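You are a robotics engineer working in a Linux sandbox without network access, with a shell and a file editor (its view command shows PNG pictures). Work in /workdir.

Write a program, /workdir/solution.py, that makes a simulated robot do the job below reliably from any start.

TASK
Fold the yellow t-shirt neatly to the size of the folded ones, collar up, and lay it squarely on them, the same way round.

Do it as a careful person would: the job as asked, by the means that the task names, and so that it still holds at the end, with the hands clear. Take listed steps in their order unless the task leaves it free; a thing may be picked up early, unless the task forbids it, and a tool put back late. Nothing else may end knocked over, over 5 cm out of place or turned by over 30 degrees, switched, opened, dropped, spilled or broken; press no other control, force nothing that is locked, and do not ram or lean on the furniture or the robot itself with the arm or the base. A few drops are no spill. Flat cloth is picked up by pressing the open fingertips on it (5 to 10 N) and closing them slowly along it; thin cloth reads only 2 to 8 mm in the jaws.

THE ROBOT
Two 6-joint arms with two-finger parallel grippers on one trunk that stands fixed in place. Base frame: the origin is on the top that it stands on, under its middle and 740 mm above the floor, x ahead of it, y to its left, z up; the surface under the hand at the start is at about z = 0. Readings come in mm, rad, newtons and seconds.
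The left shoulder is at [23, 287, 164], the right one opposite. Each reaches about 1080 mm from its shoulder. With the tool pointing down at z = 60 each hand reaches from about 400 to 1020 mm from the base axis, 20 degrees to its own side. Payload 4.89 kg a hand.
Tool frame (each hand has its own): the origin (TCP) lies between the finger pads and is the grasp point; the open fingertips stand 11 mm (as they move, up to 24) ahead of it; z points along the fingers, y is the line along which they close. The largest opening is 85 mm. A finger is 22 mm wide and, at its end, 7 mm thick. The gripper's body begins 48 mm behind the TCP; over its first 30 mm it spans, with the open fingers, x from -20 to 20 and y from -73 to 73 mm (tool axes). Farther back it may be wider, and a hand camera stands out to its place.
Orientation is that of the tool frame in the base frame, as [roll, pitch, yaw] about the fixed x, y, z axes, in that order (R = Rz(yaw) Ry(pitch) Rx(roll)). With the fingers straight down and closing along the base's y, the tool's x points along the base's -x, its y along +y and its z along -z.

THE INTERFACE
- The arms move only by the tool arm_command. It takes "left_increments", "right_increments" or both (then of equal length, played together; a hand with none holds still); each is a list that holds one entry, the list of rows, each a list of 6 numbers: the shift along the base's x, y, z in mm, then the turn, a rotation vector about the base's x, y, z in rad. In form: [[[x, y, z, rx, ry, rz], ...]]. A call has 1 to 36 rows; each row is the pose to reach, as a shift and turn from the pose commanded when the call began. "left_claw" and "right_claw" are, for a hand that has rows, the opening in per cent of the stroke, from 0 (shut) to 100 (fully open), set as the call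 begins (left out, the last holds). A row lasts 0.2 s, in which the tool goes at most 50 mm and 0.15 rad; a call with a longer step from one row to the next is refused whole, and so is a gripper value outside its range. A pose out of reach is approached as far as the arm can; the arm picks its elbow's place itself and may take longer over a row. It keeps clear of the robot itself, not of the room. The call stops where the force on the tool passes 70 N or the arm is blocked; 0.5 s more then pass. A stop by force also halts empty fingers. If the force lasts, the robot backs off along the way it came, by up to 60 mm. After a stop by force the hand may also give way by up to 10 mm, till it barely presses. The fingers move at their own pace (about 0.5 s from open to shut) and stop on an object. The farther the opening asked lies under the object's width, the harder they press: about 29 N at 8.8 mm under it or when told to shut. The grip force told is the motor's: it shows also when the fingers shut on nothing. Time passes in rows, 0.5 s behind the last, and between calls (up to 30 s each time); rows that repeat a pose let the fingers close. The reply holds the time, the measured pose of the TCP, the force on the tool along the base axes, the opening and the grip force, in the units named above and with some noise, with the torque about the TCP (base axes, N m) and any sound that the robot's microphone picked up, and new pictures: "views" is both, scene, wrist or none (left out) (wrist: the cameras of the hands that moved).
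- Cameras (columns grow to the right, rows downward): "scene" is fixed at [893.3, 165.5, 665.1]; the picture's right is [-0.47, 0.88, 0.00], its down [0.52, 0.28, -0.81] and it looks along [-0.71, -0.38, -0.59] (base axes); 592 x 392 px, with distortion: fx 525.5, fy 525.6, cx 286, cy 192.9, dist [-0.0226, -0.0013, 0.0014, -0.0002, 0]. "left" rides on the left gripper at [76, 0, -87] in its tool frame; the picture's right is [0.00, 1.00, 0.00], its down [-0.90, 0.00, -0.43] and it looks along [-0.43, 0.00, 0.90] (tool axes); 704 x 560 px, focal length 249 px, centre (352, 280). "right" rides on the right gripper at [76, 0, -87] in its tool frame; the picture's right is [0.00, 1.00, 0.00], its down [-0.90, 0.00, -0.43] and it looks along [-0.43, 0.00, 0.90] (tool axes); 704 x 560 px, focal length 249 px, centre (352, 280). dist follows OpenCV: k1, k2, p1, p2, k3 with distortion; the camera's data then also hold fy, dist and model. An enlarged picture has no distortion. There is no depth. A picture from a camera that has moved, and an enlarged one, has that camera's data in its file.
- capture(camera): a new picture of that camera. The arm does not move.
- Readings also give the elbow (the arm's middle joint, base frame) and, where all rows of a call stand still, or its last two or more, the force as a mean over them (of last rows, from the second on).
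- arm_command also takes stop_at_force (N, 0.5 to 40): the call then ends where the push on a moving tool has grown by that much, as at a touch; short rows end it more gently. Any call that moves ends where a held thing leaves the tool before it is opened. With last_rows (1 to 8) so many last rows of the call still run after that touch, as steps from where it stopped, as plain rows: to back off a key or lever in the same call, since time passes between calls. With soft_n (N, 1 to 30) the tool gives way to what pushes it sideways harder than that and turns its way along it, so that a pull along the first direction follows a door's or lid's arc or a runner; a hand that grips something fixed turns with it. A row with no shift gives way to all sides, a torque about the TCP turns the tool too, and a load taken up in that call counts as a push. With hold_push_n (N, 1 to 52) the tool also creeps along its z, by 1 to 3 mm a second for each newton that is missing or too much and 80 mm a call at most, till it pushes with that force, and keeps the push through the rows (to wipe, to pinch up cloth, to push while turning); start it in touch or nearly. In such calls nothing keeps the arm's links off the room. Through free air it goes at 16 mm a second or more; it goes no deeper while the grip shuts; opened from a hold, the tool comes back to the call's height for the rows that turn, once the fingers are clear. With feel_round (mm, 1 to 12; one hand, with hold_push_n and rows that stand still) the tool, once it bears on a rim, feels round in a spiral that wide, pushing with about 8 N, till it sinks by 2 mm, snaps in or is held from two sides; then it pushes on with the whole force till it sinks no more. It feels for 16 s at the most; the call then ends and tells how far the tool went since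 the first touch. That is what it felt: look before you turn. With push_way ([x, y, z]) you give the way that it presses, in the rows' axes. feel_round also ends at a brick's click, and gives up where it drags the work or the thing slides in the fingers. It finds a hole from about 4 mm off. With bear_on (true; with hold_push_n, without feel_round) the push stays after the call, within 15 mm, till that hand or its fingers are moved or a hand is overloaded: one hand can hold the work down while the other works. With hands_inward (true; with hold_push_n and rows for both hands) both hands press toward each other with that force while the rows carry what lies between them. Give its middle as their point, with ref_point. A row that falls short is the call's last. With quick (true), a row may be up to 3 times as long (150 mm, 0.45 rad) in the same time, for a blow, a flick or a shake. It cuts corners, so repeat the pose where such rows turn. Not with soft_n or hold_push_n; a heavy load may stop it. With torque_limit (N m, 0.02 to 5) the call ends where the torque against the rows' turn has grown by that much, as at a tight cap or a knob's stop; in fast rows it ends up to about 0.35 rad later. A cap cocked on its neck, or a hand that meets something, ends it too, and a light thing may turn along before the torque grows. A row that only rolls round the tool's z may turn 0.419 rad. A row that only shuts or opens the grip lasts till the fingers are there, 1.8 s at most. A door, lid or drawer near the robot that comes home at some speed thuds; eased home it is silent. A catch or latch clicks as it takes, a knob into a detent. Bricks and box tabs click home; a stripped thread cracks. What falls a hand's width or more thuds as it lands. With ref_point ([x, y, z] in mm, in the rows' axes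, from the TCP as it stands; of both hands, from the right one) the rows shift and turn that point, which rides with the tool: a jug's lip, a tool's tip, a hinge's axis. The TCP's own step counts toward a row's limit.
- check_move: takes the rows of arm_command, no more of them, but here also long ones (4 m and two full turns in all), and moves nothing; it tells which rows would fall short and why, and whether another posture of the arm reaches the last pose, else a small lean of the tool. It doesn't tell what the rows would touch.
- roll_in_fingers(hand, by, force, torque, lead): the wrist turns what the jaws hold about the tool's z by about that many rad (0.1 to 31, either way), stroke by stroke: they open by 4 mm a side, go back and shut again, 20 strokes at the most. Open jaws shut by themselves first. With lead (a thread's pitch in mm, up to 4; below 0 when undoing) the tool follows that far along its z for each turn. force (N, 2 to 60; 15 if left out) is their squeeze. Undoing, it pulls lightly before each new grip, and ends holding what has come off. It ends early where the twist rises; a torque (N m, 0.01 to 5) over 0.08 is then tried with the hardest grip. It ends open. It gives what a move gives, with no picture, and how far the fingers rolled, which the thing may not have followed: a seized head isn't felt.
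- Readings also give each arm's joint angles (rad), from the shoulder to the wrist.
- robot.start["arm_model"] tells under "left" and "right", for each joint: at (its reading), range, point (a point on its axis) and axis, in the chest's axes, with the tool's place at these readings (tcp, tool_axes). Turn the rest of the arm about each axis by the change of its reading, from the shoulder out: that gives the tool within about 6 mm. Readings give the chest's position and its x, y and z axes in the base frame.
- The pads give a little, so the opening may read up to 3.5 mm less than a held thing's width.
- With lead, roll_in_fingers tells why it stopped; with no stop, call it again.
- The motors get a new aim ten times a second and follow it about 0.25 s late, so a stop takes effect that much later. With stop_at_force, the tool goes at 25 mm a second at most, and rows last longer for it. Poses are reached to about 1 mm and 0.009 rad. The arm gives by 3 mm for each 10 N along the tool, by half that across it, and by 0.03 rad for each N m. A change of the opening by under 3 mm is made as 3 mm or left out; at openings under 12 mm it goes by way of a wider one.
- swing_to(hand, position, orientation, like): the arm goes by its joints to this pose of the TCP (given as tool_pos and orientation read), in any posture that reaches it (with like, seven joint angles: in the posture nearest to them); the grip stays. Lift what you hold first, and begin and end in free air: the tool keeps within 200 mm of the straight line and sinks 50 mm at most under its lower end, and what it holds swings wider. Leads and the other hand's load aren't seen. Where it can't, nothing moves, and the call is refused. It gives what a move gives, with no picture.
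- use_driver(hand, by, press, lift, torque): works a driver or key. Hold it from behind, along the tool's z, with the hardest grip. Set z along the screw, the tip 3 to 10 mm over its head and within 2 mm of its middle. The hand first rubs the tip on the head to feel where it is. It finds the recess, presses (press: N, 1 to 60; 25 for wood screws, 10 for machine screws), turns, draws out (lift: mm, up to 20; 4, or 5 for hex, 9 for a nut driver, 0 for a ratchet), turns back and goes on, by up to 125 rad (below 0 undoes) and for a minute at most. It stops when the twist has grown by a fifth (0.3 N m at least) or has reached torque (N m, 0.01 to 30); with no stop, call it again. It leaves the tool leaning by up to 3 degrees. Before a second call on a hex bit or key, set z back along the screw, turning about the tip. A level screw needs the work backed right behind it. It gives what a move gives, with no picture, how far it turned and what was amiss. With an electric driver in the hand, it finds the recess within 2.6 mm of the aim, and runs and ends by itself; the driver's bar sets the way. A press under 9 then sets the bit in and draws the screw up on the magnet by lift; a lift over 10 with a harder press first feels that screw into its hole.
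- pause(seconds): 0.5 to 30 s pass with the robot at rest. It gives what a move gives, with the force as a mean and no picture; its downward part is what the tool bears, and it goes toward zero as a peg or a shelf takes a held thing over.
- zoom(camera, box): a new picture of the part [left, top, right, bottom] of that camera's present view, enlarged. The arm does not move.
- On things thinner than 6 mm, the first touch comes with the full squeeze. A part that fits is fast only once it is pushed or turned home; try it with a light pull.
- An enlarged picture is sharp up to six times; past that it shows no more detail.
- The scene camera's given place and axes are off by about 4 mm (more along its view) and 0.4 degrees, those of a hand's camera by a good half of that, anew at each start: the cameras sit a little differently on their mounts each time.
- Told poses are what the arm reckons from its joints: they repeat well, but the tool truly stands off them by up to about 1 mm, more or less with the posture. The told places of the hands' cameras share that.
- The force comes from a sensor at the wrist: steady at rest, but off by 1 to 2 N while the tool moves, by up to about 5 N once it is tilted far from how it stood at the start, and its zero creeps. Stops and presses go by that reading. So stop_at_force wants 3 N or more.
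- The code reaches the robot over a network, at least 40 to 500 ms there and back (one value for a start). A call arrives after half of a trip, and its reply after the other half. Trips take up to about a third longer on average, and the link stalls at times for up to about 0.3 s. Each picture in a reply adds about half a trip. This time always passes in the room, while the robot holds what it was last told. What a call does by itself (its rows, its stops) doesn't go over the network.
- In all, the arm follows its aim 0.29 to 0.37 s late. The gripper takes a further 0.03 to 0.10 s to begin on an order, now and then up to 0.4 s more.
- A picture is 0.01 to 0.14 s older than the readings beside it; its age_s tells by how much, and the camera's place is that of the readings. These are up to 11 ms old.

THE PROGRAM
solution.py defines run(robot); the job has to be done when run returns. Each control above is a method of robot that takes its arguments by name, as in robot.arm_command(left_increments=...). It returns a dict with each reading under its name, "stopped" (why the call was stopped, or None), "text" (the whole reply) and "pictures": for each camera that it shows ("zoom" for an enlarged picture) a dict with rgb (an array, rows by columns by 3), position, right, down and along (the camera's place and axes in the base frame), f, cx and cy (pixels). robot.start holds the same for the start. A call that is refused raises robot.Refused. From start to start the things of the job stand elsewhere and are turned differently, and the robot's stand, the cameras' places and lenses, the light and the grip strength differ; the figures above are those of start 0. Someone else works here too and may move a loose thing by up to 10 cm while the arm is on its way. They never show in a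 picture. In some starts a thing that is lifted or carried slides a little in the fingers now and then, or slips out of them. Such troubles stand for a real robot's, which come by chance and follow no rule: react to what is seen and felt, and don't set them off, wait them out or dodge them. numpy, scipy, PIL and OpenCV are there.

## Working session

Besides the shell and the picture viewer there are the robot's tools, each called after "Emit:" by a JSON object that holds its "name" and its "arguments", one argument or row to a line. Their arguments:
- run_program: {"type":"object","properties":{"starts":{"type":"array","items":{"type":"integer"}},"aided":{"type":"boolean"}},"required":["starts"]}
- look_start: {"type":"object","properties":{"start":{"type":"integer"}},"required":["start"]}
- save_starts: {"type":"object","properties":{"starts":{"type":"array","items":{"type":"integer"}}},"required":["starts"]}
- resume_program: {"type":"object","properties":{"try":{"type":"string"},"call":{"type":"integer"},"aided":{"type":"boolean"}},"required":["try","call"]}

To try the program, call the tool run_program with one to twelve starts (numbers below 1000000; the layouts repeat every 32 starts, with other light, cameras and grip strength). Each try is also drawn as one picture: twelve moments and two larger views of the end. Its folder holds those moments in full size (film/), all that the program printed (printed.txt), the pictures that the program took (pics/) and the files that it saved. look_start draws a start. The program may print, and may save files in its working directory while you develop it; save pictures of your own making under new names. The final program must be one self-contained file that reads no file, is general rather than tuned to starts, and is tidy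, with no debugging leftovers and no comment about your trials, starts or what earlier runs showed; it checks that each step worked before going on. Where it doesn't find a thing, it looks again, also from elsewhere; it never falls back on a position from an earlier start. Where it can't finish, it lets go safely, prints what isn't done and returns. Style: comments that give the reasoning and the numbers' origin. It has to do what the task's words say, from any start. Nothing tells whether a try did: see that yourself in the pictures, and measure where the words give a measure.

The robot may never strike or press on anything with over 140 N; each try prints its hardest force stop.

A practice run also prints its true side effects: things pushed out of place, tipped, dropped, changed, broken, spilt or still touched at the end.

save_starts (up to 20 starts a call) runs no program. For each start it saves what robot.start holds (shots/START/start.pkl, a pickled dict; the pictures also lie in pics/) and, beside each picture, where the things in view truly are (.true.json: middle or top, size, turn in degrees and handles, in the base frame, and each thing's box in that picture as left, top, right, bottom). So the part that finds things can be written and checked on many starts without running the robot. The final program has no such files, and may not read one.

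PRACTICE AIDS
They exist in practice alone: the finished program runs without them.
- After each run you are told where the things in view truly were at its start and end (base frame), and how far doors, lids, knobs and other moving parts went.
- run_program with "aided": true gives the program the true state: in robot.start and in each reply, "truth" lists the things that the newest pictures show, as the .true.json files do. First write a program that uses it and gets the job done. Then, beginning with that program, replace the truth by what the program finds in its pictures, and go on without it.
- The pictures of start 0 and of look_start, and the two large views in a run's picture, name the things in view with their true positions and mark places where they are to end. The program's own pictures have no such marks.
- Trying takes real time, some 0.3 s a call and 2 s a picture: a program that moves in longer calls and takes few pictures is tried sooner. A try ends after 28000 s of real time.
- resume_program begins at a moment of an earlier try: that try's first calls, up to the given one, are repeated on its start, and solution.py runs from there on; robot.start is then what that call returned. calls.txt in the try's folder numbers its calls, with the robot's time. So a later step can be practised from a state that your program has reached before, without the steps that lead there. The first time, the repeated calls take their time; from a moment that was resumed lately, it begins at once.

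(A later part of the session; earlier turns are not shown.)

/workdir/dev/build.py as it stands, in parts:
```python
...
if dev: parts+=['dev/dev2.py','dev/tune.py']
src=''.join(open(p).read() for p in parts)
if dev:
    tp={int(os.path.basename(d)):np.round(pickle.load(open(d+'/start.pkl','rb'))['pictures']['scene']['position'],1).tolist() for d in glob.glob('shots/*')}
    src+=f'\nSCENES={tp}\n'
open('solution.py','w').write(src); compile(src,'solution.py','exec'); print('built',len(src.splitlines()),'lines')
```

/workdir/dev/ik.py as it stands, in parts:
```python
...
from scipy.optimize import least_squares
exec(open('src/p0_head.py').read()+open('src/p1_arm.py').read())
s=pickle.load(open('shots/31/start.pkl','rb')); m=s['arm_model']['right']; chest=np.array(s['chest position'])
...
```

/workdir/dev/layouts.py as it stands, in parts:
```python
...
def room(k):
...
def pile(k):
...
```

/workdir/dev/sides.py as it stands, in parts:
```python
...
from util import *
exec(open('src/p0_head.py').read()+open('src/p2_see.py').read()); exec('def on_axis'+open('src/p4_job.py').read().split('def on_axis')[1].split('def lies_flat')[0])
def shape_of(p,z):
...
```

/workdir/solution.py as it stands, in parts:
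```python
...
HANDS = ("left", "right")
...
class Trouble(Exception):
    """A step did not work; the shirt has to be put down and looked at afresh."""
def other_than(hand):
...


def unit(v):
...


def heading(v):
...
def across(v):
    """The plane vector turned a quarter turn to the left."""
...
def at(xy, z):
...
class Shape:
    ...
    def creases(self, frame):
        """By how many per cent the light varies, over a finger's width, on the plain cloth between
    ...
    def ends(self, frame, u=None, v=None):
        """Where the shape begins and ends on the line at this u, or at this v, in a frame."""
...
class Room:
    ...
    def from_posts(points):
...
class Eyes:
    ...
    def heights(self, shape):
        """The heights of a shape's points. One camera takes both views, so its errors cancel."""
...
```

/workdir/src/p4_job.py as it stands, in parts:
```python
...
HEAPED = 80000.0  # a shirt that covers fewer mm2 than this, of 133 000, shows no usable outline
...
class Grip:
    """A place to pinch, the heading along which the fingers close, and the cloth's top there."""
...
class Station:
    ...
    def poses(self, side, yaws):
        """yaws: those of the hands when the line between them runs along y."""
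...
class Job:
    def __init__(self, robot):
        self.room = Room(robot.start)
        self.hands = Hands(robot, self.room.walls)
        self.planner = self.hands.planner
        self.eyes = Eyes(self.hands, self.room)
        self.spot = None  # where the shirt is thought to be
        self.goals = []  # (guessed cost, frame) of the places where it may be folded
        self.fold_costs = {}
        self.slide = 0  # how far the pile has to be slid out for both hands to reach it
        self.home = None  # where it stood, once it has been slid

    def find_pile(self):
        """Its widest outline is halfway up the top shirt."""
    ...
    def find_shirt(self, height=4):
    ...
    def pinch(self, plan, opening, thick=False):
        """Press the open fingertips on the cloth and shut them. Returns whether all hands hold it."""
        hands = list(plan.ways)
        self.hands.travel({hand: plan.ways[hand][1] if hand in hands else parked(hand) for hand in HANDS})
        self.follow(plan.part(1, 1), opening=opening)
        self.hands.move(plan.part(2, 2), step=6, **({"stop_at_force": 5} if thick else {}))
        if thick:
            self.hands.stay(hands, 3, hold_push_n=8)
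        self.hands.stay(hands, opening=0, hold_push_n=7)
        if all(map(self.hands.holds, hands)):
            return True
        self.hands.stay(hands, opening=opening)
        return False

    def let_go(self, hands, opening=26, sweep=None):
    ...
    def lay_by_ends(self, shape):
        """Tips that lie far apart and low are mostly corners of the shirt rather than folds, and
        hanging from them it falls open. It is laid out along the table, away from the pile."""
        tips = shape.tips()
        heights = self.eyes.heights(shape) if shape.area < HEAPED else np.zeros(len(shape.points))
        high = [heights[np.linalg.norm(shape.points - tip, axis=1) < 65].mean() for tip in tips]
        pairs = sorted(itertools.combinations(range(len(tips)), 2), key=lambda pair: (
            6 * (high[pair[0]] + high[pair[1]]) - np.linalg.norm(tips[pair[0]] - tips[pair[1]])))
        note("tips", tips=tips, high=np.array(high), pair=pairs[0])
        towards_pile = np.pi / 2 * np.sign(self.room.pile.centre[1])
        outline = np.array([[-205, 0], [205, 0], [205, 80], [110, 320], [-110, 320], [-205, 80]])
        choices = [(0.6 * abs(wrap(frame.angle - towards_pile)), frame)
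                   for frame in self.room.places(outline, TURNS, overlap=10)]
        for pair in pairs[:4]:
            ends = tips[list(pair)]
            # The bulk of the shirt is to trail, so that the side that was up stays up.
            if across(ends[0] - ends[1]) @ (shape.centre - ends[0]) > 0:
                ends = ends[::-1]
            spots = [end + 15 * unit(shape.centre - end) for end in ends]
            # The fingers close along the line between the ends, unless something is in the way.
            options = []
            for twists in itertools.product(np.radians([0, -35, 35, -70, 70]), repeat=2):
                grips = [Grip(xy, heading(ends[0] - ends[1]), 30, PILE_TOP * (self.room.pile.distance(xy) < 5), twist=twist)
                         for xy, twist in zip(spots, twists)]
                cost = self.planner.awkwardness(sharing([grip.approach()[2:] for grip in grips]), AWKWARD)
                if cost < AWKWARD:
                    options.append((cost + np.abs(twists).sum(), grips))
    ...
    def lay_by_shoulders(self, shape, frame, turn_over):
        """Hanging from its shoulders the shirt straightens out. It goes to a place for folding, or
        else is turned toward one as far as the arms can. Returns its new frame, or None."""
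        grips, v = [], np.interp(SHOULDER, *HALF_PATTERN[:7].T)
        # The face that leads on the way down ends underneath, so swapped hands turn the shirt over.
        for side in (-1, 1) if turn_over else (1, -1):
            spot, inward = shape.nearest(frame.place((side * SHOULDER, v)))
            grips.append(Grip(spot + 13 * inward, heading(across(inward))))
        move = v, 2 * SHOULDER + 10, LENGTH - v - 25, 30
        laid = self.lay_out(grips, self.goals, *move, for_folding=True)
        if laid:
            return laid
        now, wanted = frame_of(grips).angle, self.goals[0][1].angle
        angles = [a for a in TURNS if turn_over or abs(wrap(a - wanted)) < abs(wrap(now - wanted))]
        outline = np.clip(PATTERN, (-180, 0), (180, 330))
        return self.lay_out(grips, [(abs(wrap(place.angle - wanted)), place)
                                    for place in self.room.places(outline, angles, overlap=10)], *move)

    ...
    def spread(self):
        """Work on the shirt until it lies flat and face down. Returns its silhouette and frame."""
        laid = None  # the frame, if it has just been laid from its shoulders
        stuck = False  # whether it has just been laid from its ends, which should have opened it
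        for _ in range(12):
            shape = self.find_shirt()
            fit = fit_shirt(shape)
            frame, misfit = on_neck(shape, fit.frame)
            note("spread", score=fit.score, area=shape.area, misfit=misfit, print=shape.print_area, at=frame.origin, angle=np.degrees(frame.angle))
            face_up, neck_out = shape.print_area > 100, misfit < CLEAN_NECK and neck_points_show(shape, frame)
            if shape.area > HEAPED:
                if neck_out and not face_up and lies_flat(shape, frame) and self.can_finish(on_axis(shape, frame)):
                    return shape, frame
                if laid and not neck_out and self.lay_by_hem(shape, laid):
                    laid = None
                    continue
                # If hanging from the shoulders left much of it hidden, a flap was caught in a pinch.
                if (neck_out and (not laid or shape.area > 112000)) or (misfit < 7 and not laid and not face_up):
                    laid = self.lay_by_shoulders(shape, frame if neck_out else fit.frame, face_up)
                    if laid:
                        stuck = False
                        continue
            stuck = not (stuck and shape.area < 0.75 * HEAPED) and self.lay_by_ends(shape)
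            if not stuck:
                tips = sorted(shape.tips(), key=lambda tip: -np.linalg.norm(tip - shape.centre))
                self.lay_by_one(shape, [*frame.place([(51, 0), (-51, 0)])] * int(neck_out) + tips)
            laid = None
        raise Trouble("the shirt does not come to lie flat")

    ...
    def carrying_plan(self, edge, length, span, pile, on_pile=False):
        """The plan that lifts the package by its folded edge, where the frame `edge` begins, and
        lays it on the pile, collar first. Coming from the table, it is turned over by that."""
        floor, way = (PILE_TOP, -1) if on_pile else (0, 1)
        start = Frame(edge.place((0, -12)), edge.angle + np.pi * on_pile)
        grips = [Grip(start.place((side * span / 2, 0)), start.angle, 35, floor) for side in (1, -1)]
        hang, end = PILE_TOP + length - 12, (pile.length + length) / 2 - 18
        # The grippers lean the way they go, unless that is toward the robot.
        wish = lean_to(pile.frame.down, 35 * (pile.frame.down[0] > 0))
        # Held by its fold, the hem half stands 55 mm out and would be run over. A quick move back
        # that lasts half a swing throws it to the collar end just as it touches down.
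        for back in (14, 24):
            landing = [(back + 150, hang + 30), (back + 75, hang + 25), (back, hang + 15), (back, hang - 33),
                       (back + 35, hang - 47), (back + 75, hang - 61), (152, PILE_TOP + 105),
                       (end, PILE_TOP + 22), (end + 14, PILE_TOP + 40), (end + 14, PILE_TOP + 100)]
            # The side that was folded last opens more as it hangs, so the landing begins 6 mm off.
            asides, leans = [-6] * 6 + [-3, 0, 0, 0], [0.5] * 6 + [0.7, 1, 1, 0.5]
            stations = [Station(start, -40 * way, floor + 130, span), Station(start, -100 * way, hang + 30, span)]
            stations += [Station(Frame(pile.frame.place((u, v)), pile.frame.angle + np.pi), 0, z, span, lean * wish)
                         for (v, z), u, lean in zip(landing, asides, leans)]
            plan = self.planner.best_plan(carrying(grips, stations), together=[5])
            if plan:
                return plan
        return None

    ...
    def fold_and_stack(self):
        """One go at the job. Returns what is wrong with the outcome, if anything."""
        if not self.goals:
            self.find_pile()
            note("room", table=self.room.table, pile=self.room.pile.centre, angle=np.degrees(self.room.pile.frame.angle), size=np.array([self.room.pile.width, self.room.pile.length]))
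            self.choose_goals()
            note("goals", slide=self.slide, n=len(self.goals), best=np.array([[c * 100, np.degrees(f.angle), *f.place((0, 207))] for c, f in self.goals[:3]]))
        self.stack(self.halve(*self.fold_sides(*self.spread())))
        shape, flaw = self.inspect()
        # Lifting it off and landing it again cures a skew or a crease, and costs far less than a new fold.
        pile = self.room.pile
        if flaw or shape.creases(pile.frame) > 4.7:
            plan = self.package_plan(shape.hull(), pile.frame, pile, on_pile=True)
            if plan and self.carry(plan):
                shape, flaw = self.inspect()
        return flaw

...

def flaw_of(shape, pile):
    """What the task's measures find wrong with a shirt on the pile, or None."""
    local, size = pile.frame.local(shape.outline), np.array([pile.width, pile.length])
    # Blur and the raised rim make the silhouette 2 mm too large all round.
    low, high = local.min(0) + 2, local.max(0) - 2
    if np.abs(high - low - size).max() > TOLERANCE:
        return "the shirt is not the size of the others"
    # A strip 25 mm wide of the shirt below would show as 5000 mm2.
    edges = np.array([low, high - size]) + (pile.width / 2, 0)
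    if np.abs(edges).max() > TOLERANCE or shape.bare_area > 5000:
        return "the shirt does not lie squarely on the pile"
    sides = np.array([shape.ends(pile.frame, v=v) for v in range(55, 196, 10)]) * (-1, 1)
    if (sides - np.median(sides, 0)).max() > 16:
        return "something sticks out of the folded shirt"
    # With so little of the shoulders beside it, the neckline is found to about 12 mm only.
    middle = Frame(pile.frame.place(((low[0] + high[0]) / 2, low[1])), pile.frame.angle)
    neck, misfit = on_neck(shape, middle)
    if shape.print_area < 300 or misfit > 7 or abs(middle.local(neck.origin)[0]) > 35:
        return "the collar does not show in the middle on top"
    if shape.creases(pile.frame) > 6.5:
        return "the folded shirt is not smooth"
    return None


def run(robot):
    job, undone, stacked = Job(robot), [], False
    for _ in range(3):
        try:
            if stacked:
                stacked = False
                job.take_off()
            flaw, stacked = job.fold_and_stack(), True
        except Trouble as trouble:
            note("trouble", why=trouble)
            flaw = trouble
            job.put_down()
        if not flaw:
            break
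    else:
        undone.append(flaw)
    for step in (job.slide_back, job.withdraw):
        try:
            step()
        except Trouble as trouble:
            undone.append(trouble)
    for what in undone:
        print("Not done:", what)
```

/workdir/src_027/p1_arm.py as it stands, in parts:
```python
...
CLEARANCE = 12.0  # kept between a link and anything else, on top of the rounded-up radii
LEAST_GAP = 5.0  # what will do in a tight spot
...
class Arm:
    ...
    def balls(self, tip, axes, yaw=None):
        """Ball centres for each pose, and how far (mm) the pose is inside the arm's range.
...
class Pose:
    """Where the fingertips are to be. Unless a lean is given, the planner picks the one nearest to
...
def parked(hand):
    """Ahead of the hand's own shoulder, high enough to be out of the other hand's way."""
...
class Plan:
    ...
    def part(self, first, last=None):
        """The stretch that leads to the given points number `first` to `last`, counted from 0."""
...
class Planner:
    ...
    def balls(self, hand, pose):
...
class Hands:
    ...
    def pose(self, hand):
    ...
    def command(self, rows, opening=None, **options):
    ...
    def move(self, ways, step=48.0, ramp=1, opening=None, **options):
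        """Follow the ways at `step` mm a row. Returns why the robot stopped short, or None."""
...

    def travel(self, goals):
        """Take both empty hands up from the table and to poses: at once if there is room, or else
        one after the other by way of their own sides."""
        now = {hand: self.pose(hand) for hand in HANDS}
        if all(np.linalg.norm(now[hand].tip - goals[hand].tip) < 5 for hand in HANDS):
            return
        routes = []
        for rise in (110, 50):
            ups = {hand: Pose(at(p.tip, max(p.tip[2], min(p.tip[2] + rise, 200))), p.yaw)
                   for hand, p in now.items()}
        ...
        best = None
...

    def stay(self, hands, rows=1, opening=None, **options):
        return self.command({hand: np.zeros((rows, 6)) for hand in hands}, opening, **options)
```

View /workdir/tmp/a.png

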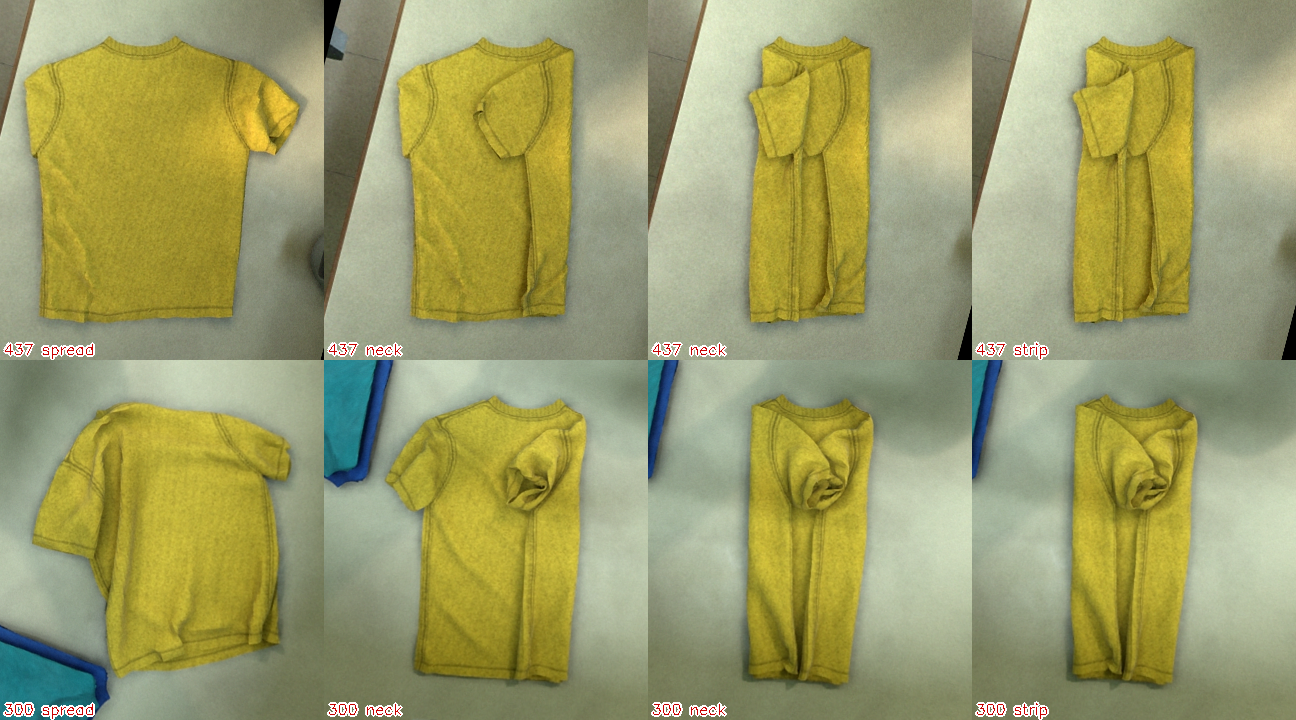

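```bash
cd /workdir; cp -r src src_028; cat > dev/ed.py <<'E'
def edit(p,*pairs):
    s=open(p).read()
    for a,b in pairs:
        assert s.count(a)==1,(p,a,s.count(a)); s=s.replace(a,b)
    open(p,'w').write(s)
E
python3 - <<'E'
exec(open('dev/ed.py').read())
s=open('src/p1_arm.py').read()
old=s[s.index('    def travel(self, goals):'):s.index('    def stay(self, hands')]
new='''    def route(self, goals):
        """The plan that takes both hands up from the table and to poses: at once if there is room,
        or else one after the other by way of their own sides."""
        now = {hand: self.pose(hand) for hand in HANDS}
        routes = []
        for rise in (110, 50):
            ups = {hand: Pose(at(p.tip, max(p.tip[2], min(p.tip[2] + rise, 200))), p.yaw)
                   for hand, p in now.items()}
            outs = {hand: Pose((max(p.tip[0], 340), *p.tip[1:]), p.yaw) for hand, p in ups.items()}
            routes.append({hand: [ups[hand], goals[hand]] for hand in HANDS})
            routes.append({hand: [ups[hand], outs[hand], goals[hand]] for hand in HANDS})
            for first, second in (HANDS, HANDS[::-1]):
                leave = {hand: [outs[hand], Pose(parked(hand).tip, now[hand].yaw)] for hand in HANDS}
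                routes.append({first: [ups[first], *leave[first], *[parked(first)] * 2, goals[first]],
                               second: [ups[second]] * 3 + leave[second] + [goals[second]]})
        best = None
        for ways in routes:
            plan = self.plan(ways)
            if best is None or (plan.gap < LEAST_GAP, plan.cost) < (best.gap < LEAST_GAP, best.cost):
                best = plan
            if best.gap >= CLEARANCE and best.cost < 1:
                break
        return best

    def back_off(self, hand):
        """Shift a hand, as it stands, up and toward where its arm has the most room."""
        now, other = self.pose(hand), other_than(hand)
        others = self.planner.balls(other, self.pose(other))
        shifts = [45 * unit((x, y, 1)) for x in (-1, 0, 1) for y in (-1, 0, 1)]
        gaps = [self.planner.gaps(hand, Pose(now.tip + shift, now.yaw, now.lean), others)[0] for shift in shifts]
        for i in np.argsort(gaps)[::-1]:
            if gaps[i] < 0 or np.linalg.norm(self.pose(hand).tip - now.tip) > 20:
                return
            self.command({hand: [np.r_[now.tip + shifts[i] - self.pose(hand).tip, 0, 0, 0]]})

    def travel(self, goals):
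        """Take both empty hands to poses. In a tight spot the robot's own guard may bar a way that
        the planner thinks clear; from a little farther off there is another."""
        if all(np.linalg.norm(self.pose(hand).tip - goals[hand].tip) < 5 for hand in HANDS):
            return
        for _ in range(4):
            plan = self.route(goals)
            stopped = self.move(plan.part(0), opening=40) if plan.gap >= 0 else "the arms have no room"
            if not stopped:
                return
            if "force" in stopped:
                break
            for hand in HANDS:
                self.back_off(hand)
        raise Trouble(f"a move went wrong: {stopped}")

'''
open('src/p1_arm.py','w').write(s.replace(old,new))
edit('src/p4_job.py',
('''        self.home = None  # where it stood, once it has been slid
''','''        self.home = None  # where it stood, once it has been slid
        self.misses = 0  # pinches in a row that came up empty; the next one goes farther in
'''),
('''        if all(map(self.hands.holds, hands)):
            return True
        self.hands.stay(hands, opening=opening)
        return False
''','''        self.misses = 0 if all(map(self.hands.holds, hands)) else self.misses + 1
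        if self.misses:
            self.hands.stay(hands, opening=opening)
        return not self.misses
'''),
('''        high = [heights[np.linalg.norm(shape.points - tip, axis=1) < 65].mean() for tip in tips]
''','''        high = [heights[np.linalg.norm(shape.points - tip, axis=1) < 65].mean() for tip in tips]
        high += 50 * (self.room.from_posts(tips) < 35)  # beside the robot's feet a hand gets boxed in
'''),
("[end + 15 * unit(shape.centre - end) for end in ends]","[end + (15 + 5 * self.misses) * unit(shape.centre - end) for end in ends]"),
("Grip(spot + 13 * inward, heading(across(inward)))","Grip(spot + (13 + 5 * self.misses) * inward, heading(across(inward)))"),
('''        for _ in range(12):
            shape = self.find_shirt()
''','''        self.misses = 0
        for _ in range(12):
            if self.misses:
                laid, stuck = None, False
            shape = self.find_shirt()
'''),
('''                if (neck_out and (not laid or shape.area > 112000)) or (misfit < 7 and not laid and not face_up):
''','''                promising = (neck_out and shape.area > 112000) if laid else (neck_out or misfit < 7 and not face_up)
                if promising and self.misses < 3:
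'''),
("stuck = not (stuck and shape.area < 0.75 * HEAPED) and self.lay_by_ends(shape)","stuck = not (stuck and shape.area < 0.75 * HEAPED) and self.misses < 5 and self.lay_by_ends(shape)"),
("(pile.length + length) / 2 - 18","0.2 * pile.length + 0.8 * length - 17"),
("if flaw or shape.creases(pile.frame) > 4.7:","if flaw or abs(skew_of(shape, pile)) > 14 or shape.creases(pile.frame) > 4.7:"),
('''def flaw_of(shape, pile):''','''def skew_of(shape, pile):
    """How far the collar end of a shirt on the pile lies to one side of its folded end."""
    return shape.ends(pile.frame, v=55).mean() - shape.ends(pile.frame, v=185).mean()


def flaw_of(shape, pile):'''),
('''        if not flaw:
            break
    else:
        undone.append(flaw)
''','''        if not flaw:
            break
        print("Setback:", flaw)
    else:
        undone.append(flaw)
'''))
edit('dev/build.py',("src=''.join(open(p).read() for p in parts)\n","src=''.join(open(p).read() for p in parts)\nif not dev:\n    import re; src=re.sub(r'(?m)^ *(\\w+ and )?note\\(.*\\n','',src).rstrip()+'\\n'\n"))
E
python3 dev/build.py final; awk 'length>120{print FILENAME": "FNR": "length}' solution.py; grep -n 'note\|measures' solution.py; python3 -m pyflakes solution.py 2>&1 | head; python3 - <<'E'
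import ast,re
s=open('/workdir/solution.py').read(); t=ast.parse(s)
names=set()
for n in ast.walk(t):
    if isinstance(n,(ast.FunctionDef,ast.ClassDef)): names.add(n.name)
    if isinstance(n,ast.Name) and isinstance(n.ctx,ast.Store): names.add(n.id)
    if isinstance(n,ast.Attribute) and isinstance(n.ctx,ast.Store): names.add(n.attr)
    if isinstance(n,ast.arg): names.add(n.arg)
print([n for n in names if len(re.findall(r'\b'+n+r'\b',s))<2])
E
```

```text
built 1634 lines
solution.py: 1178: 121
solution.py: 1256: 124
1589:    """What the task's measures find wrong with a shirt on the pile, or None."""
python3.13: No module named pyflakes
[]
```

```bash
cd /workdir; awk 'length>120{print FILENAME":"FNR": "$0}' src/*.py; cat dev/build.py; cat dev/tune.py; wc -l src/*.py
```

```text
src/p4_job.py:234:         for frame in self.room.places(np.clip(PATTERN * (1, LENGTH / 405), (-215, 0), (215, LENGTH)), TURNS, overlap=15):
src/p4_job.py:276:         plan and note("lay", cost=plan.cost, fold=self.fold_costs.get(frame), angle=np.degrees(frame.angle), at=frame.origin)
src/p4_job.py:314:                 grips = [Grip(xy, heading(ends[0] - ends[1]), 30, PILE_TOP * (self.room.pile.distance(xy) < 5), twist=twist)
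src/p4_job.py:383:             note("spread", score=fit.score, area=shape.area, misfit=misfit, print=shape.print_area, at=frame.origin, angle=np.degrees(frame.angle))
src/p4_job.py:511:         note("package", ends=np.array(ends), length=length, u=np.array([shape.ends(frame, v=v) for v in (60, 120, min(ends) - 30)]))
src/p4_job.py:610:             note("room", table=self.room.table, pile=self.room.pile.centre, angle=np.degrees(self.room.pile.frame.angle), size=np.array([self.room.pile.width, self.room.pile.length]))
src/p4_job.py:612:             note("goals", slide=self.slide, n=len(self.goals), best=np.array([[c * 100, np.degrees(f.angle), *f.place((0, 207))] for c, f in self.goals[:3]]))
import sys,glob,pickle,os,numpy as np
parts=sorted(glob.glob('src/p*.py'))
dev='final' not in sys.argv
if dev: parts+=['dev/dev2.py','dev/tune.py']
src=''.join(open(p).read() for p in parts)
if not dev:
    import re; src=re.sub(r'(?m)^ *(\w+ and )?note\(.*\n','',src).rstrip()+'\n'
if dev:
    tp={int(os.path.basename(d)):np.round(pickle.load(open(d+'/start.pkl','rb'))['pictures']['scene']['position'],1).tolist() for d in glob.glob('shots/*')}
    src+=f'\nSCENES={tp}\n'
open('solution.py','w').write(src); compile(src,'solution.py','exec'); print('built',len(src.splitlines()),'lines')
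class Enough(BaseException): pass
def inject(slip=None,after=0,hand=0,stop=True,redo=False,budget=3500,scramble=None):
    """slip: name of the Job method in whose carrying move a hand opens"""
    st=dict(done=False); t0=time.time()
    mv=Hands.move
    def move(self,ways,*a,**k):
        names=[]; f=sys._getframe(1)
        while f: names.append(f.f_code.co_name); f=f.f_back
        if slip and not st['done'] and slip in names and 'pinch' not in names and all(map(self.holds,ways)) and len(next(iter(ways.values())))>2:
            st['done']=True; n=len(next(iter(ways.values()))); cut=max(1,int(n*after))
            mv(self,{h:w[:cut] for h,w in ways.items()},*a,**k)
            self.stay(list(ways) if hand==2 else [list(ways)[hand]],opening=30); log('@ injected'); return 'the held thing left the tool'
        return mv(self,ways,*a,**k)
    Hands.move=move
    if redo:
        def inspect(self):
            shape=self.find_shirt(PILE_TOP+14); note("result",**measures(shape,self.room.pile)); st['done']=True; log('@ injected'); return shape,'injected'
        Job.inspect=inspect; pp=Job.package_plan; Job.package_plan=lambda s,a,b,c,on_pile=False: None if on_pile else pp(s,a,b,c)
    sp=Job.spread
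    def spread(self):
        if scramble is not None and not st['done']:
            st['done']=True; sh=self.find_shirt(); self.lay_by_one(sh,[sh.centre+300*direction(a) for a in scramble+np.arange(6)]); log('@ injected')
        r=sp(self)
        if st['done'] and stop: log('@ recovered'); raise Trouble2('recovered')
        return r
    Job.spread=spread
    fs=Job.find_shirt
    def find(self,*a):
        r=fs(self,*a)
        if time.time()-t0>budget: raise Trouble2('time')
        return r
    Job.find_shirt=find
class Trouble2(Exception): pass
VARS={}
   64 src/p0_head.py
  470 src/p1_arm.py
  268 src/p2_see.py
  142 src/p3_room.py
  703 src/p4_job.py
 1647 total
```

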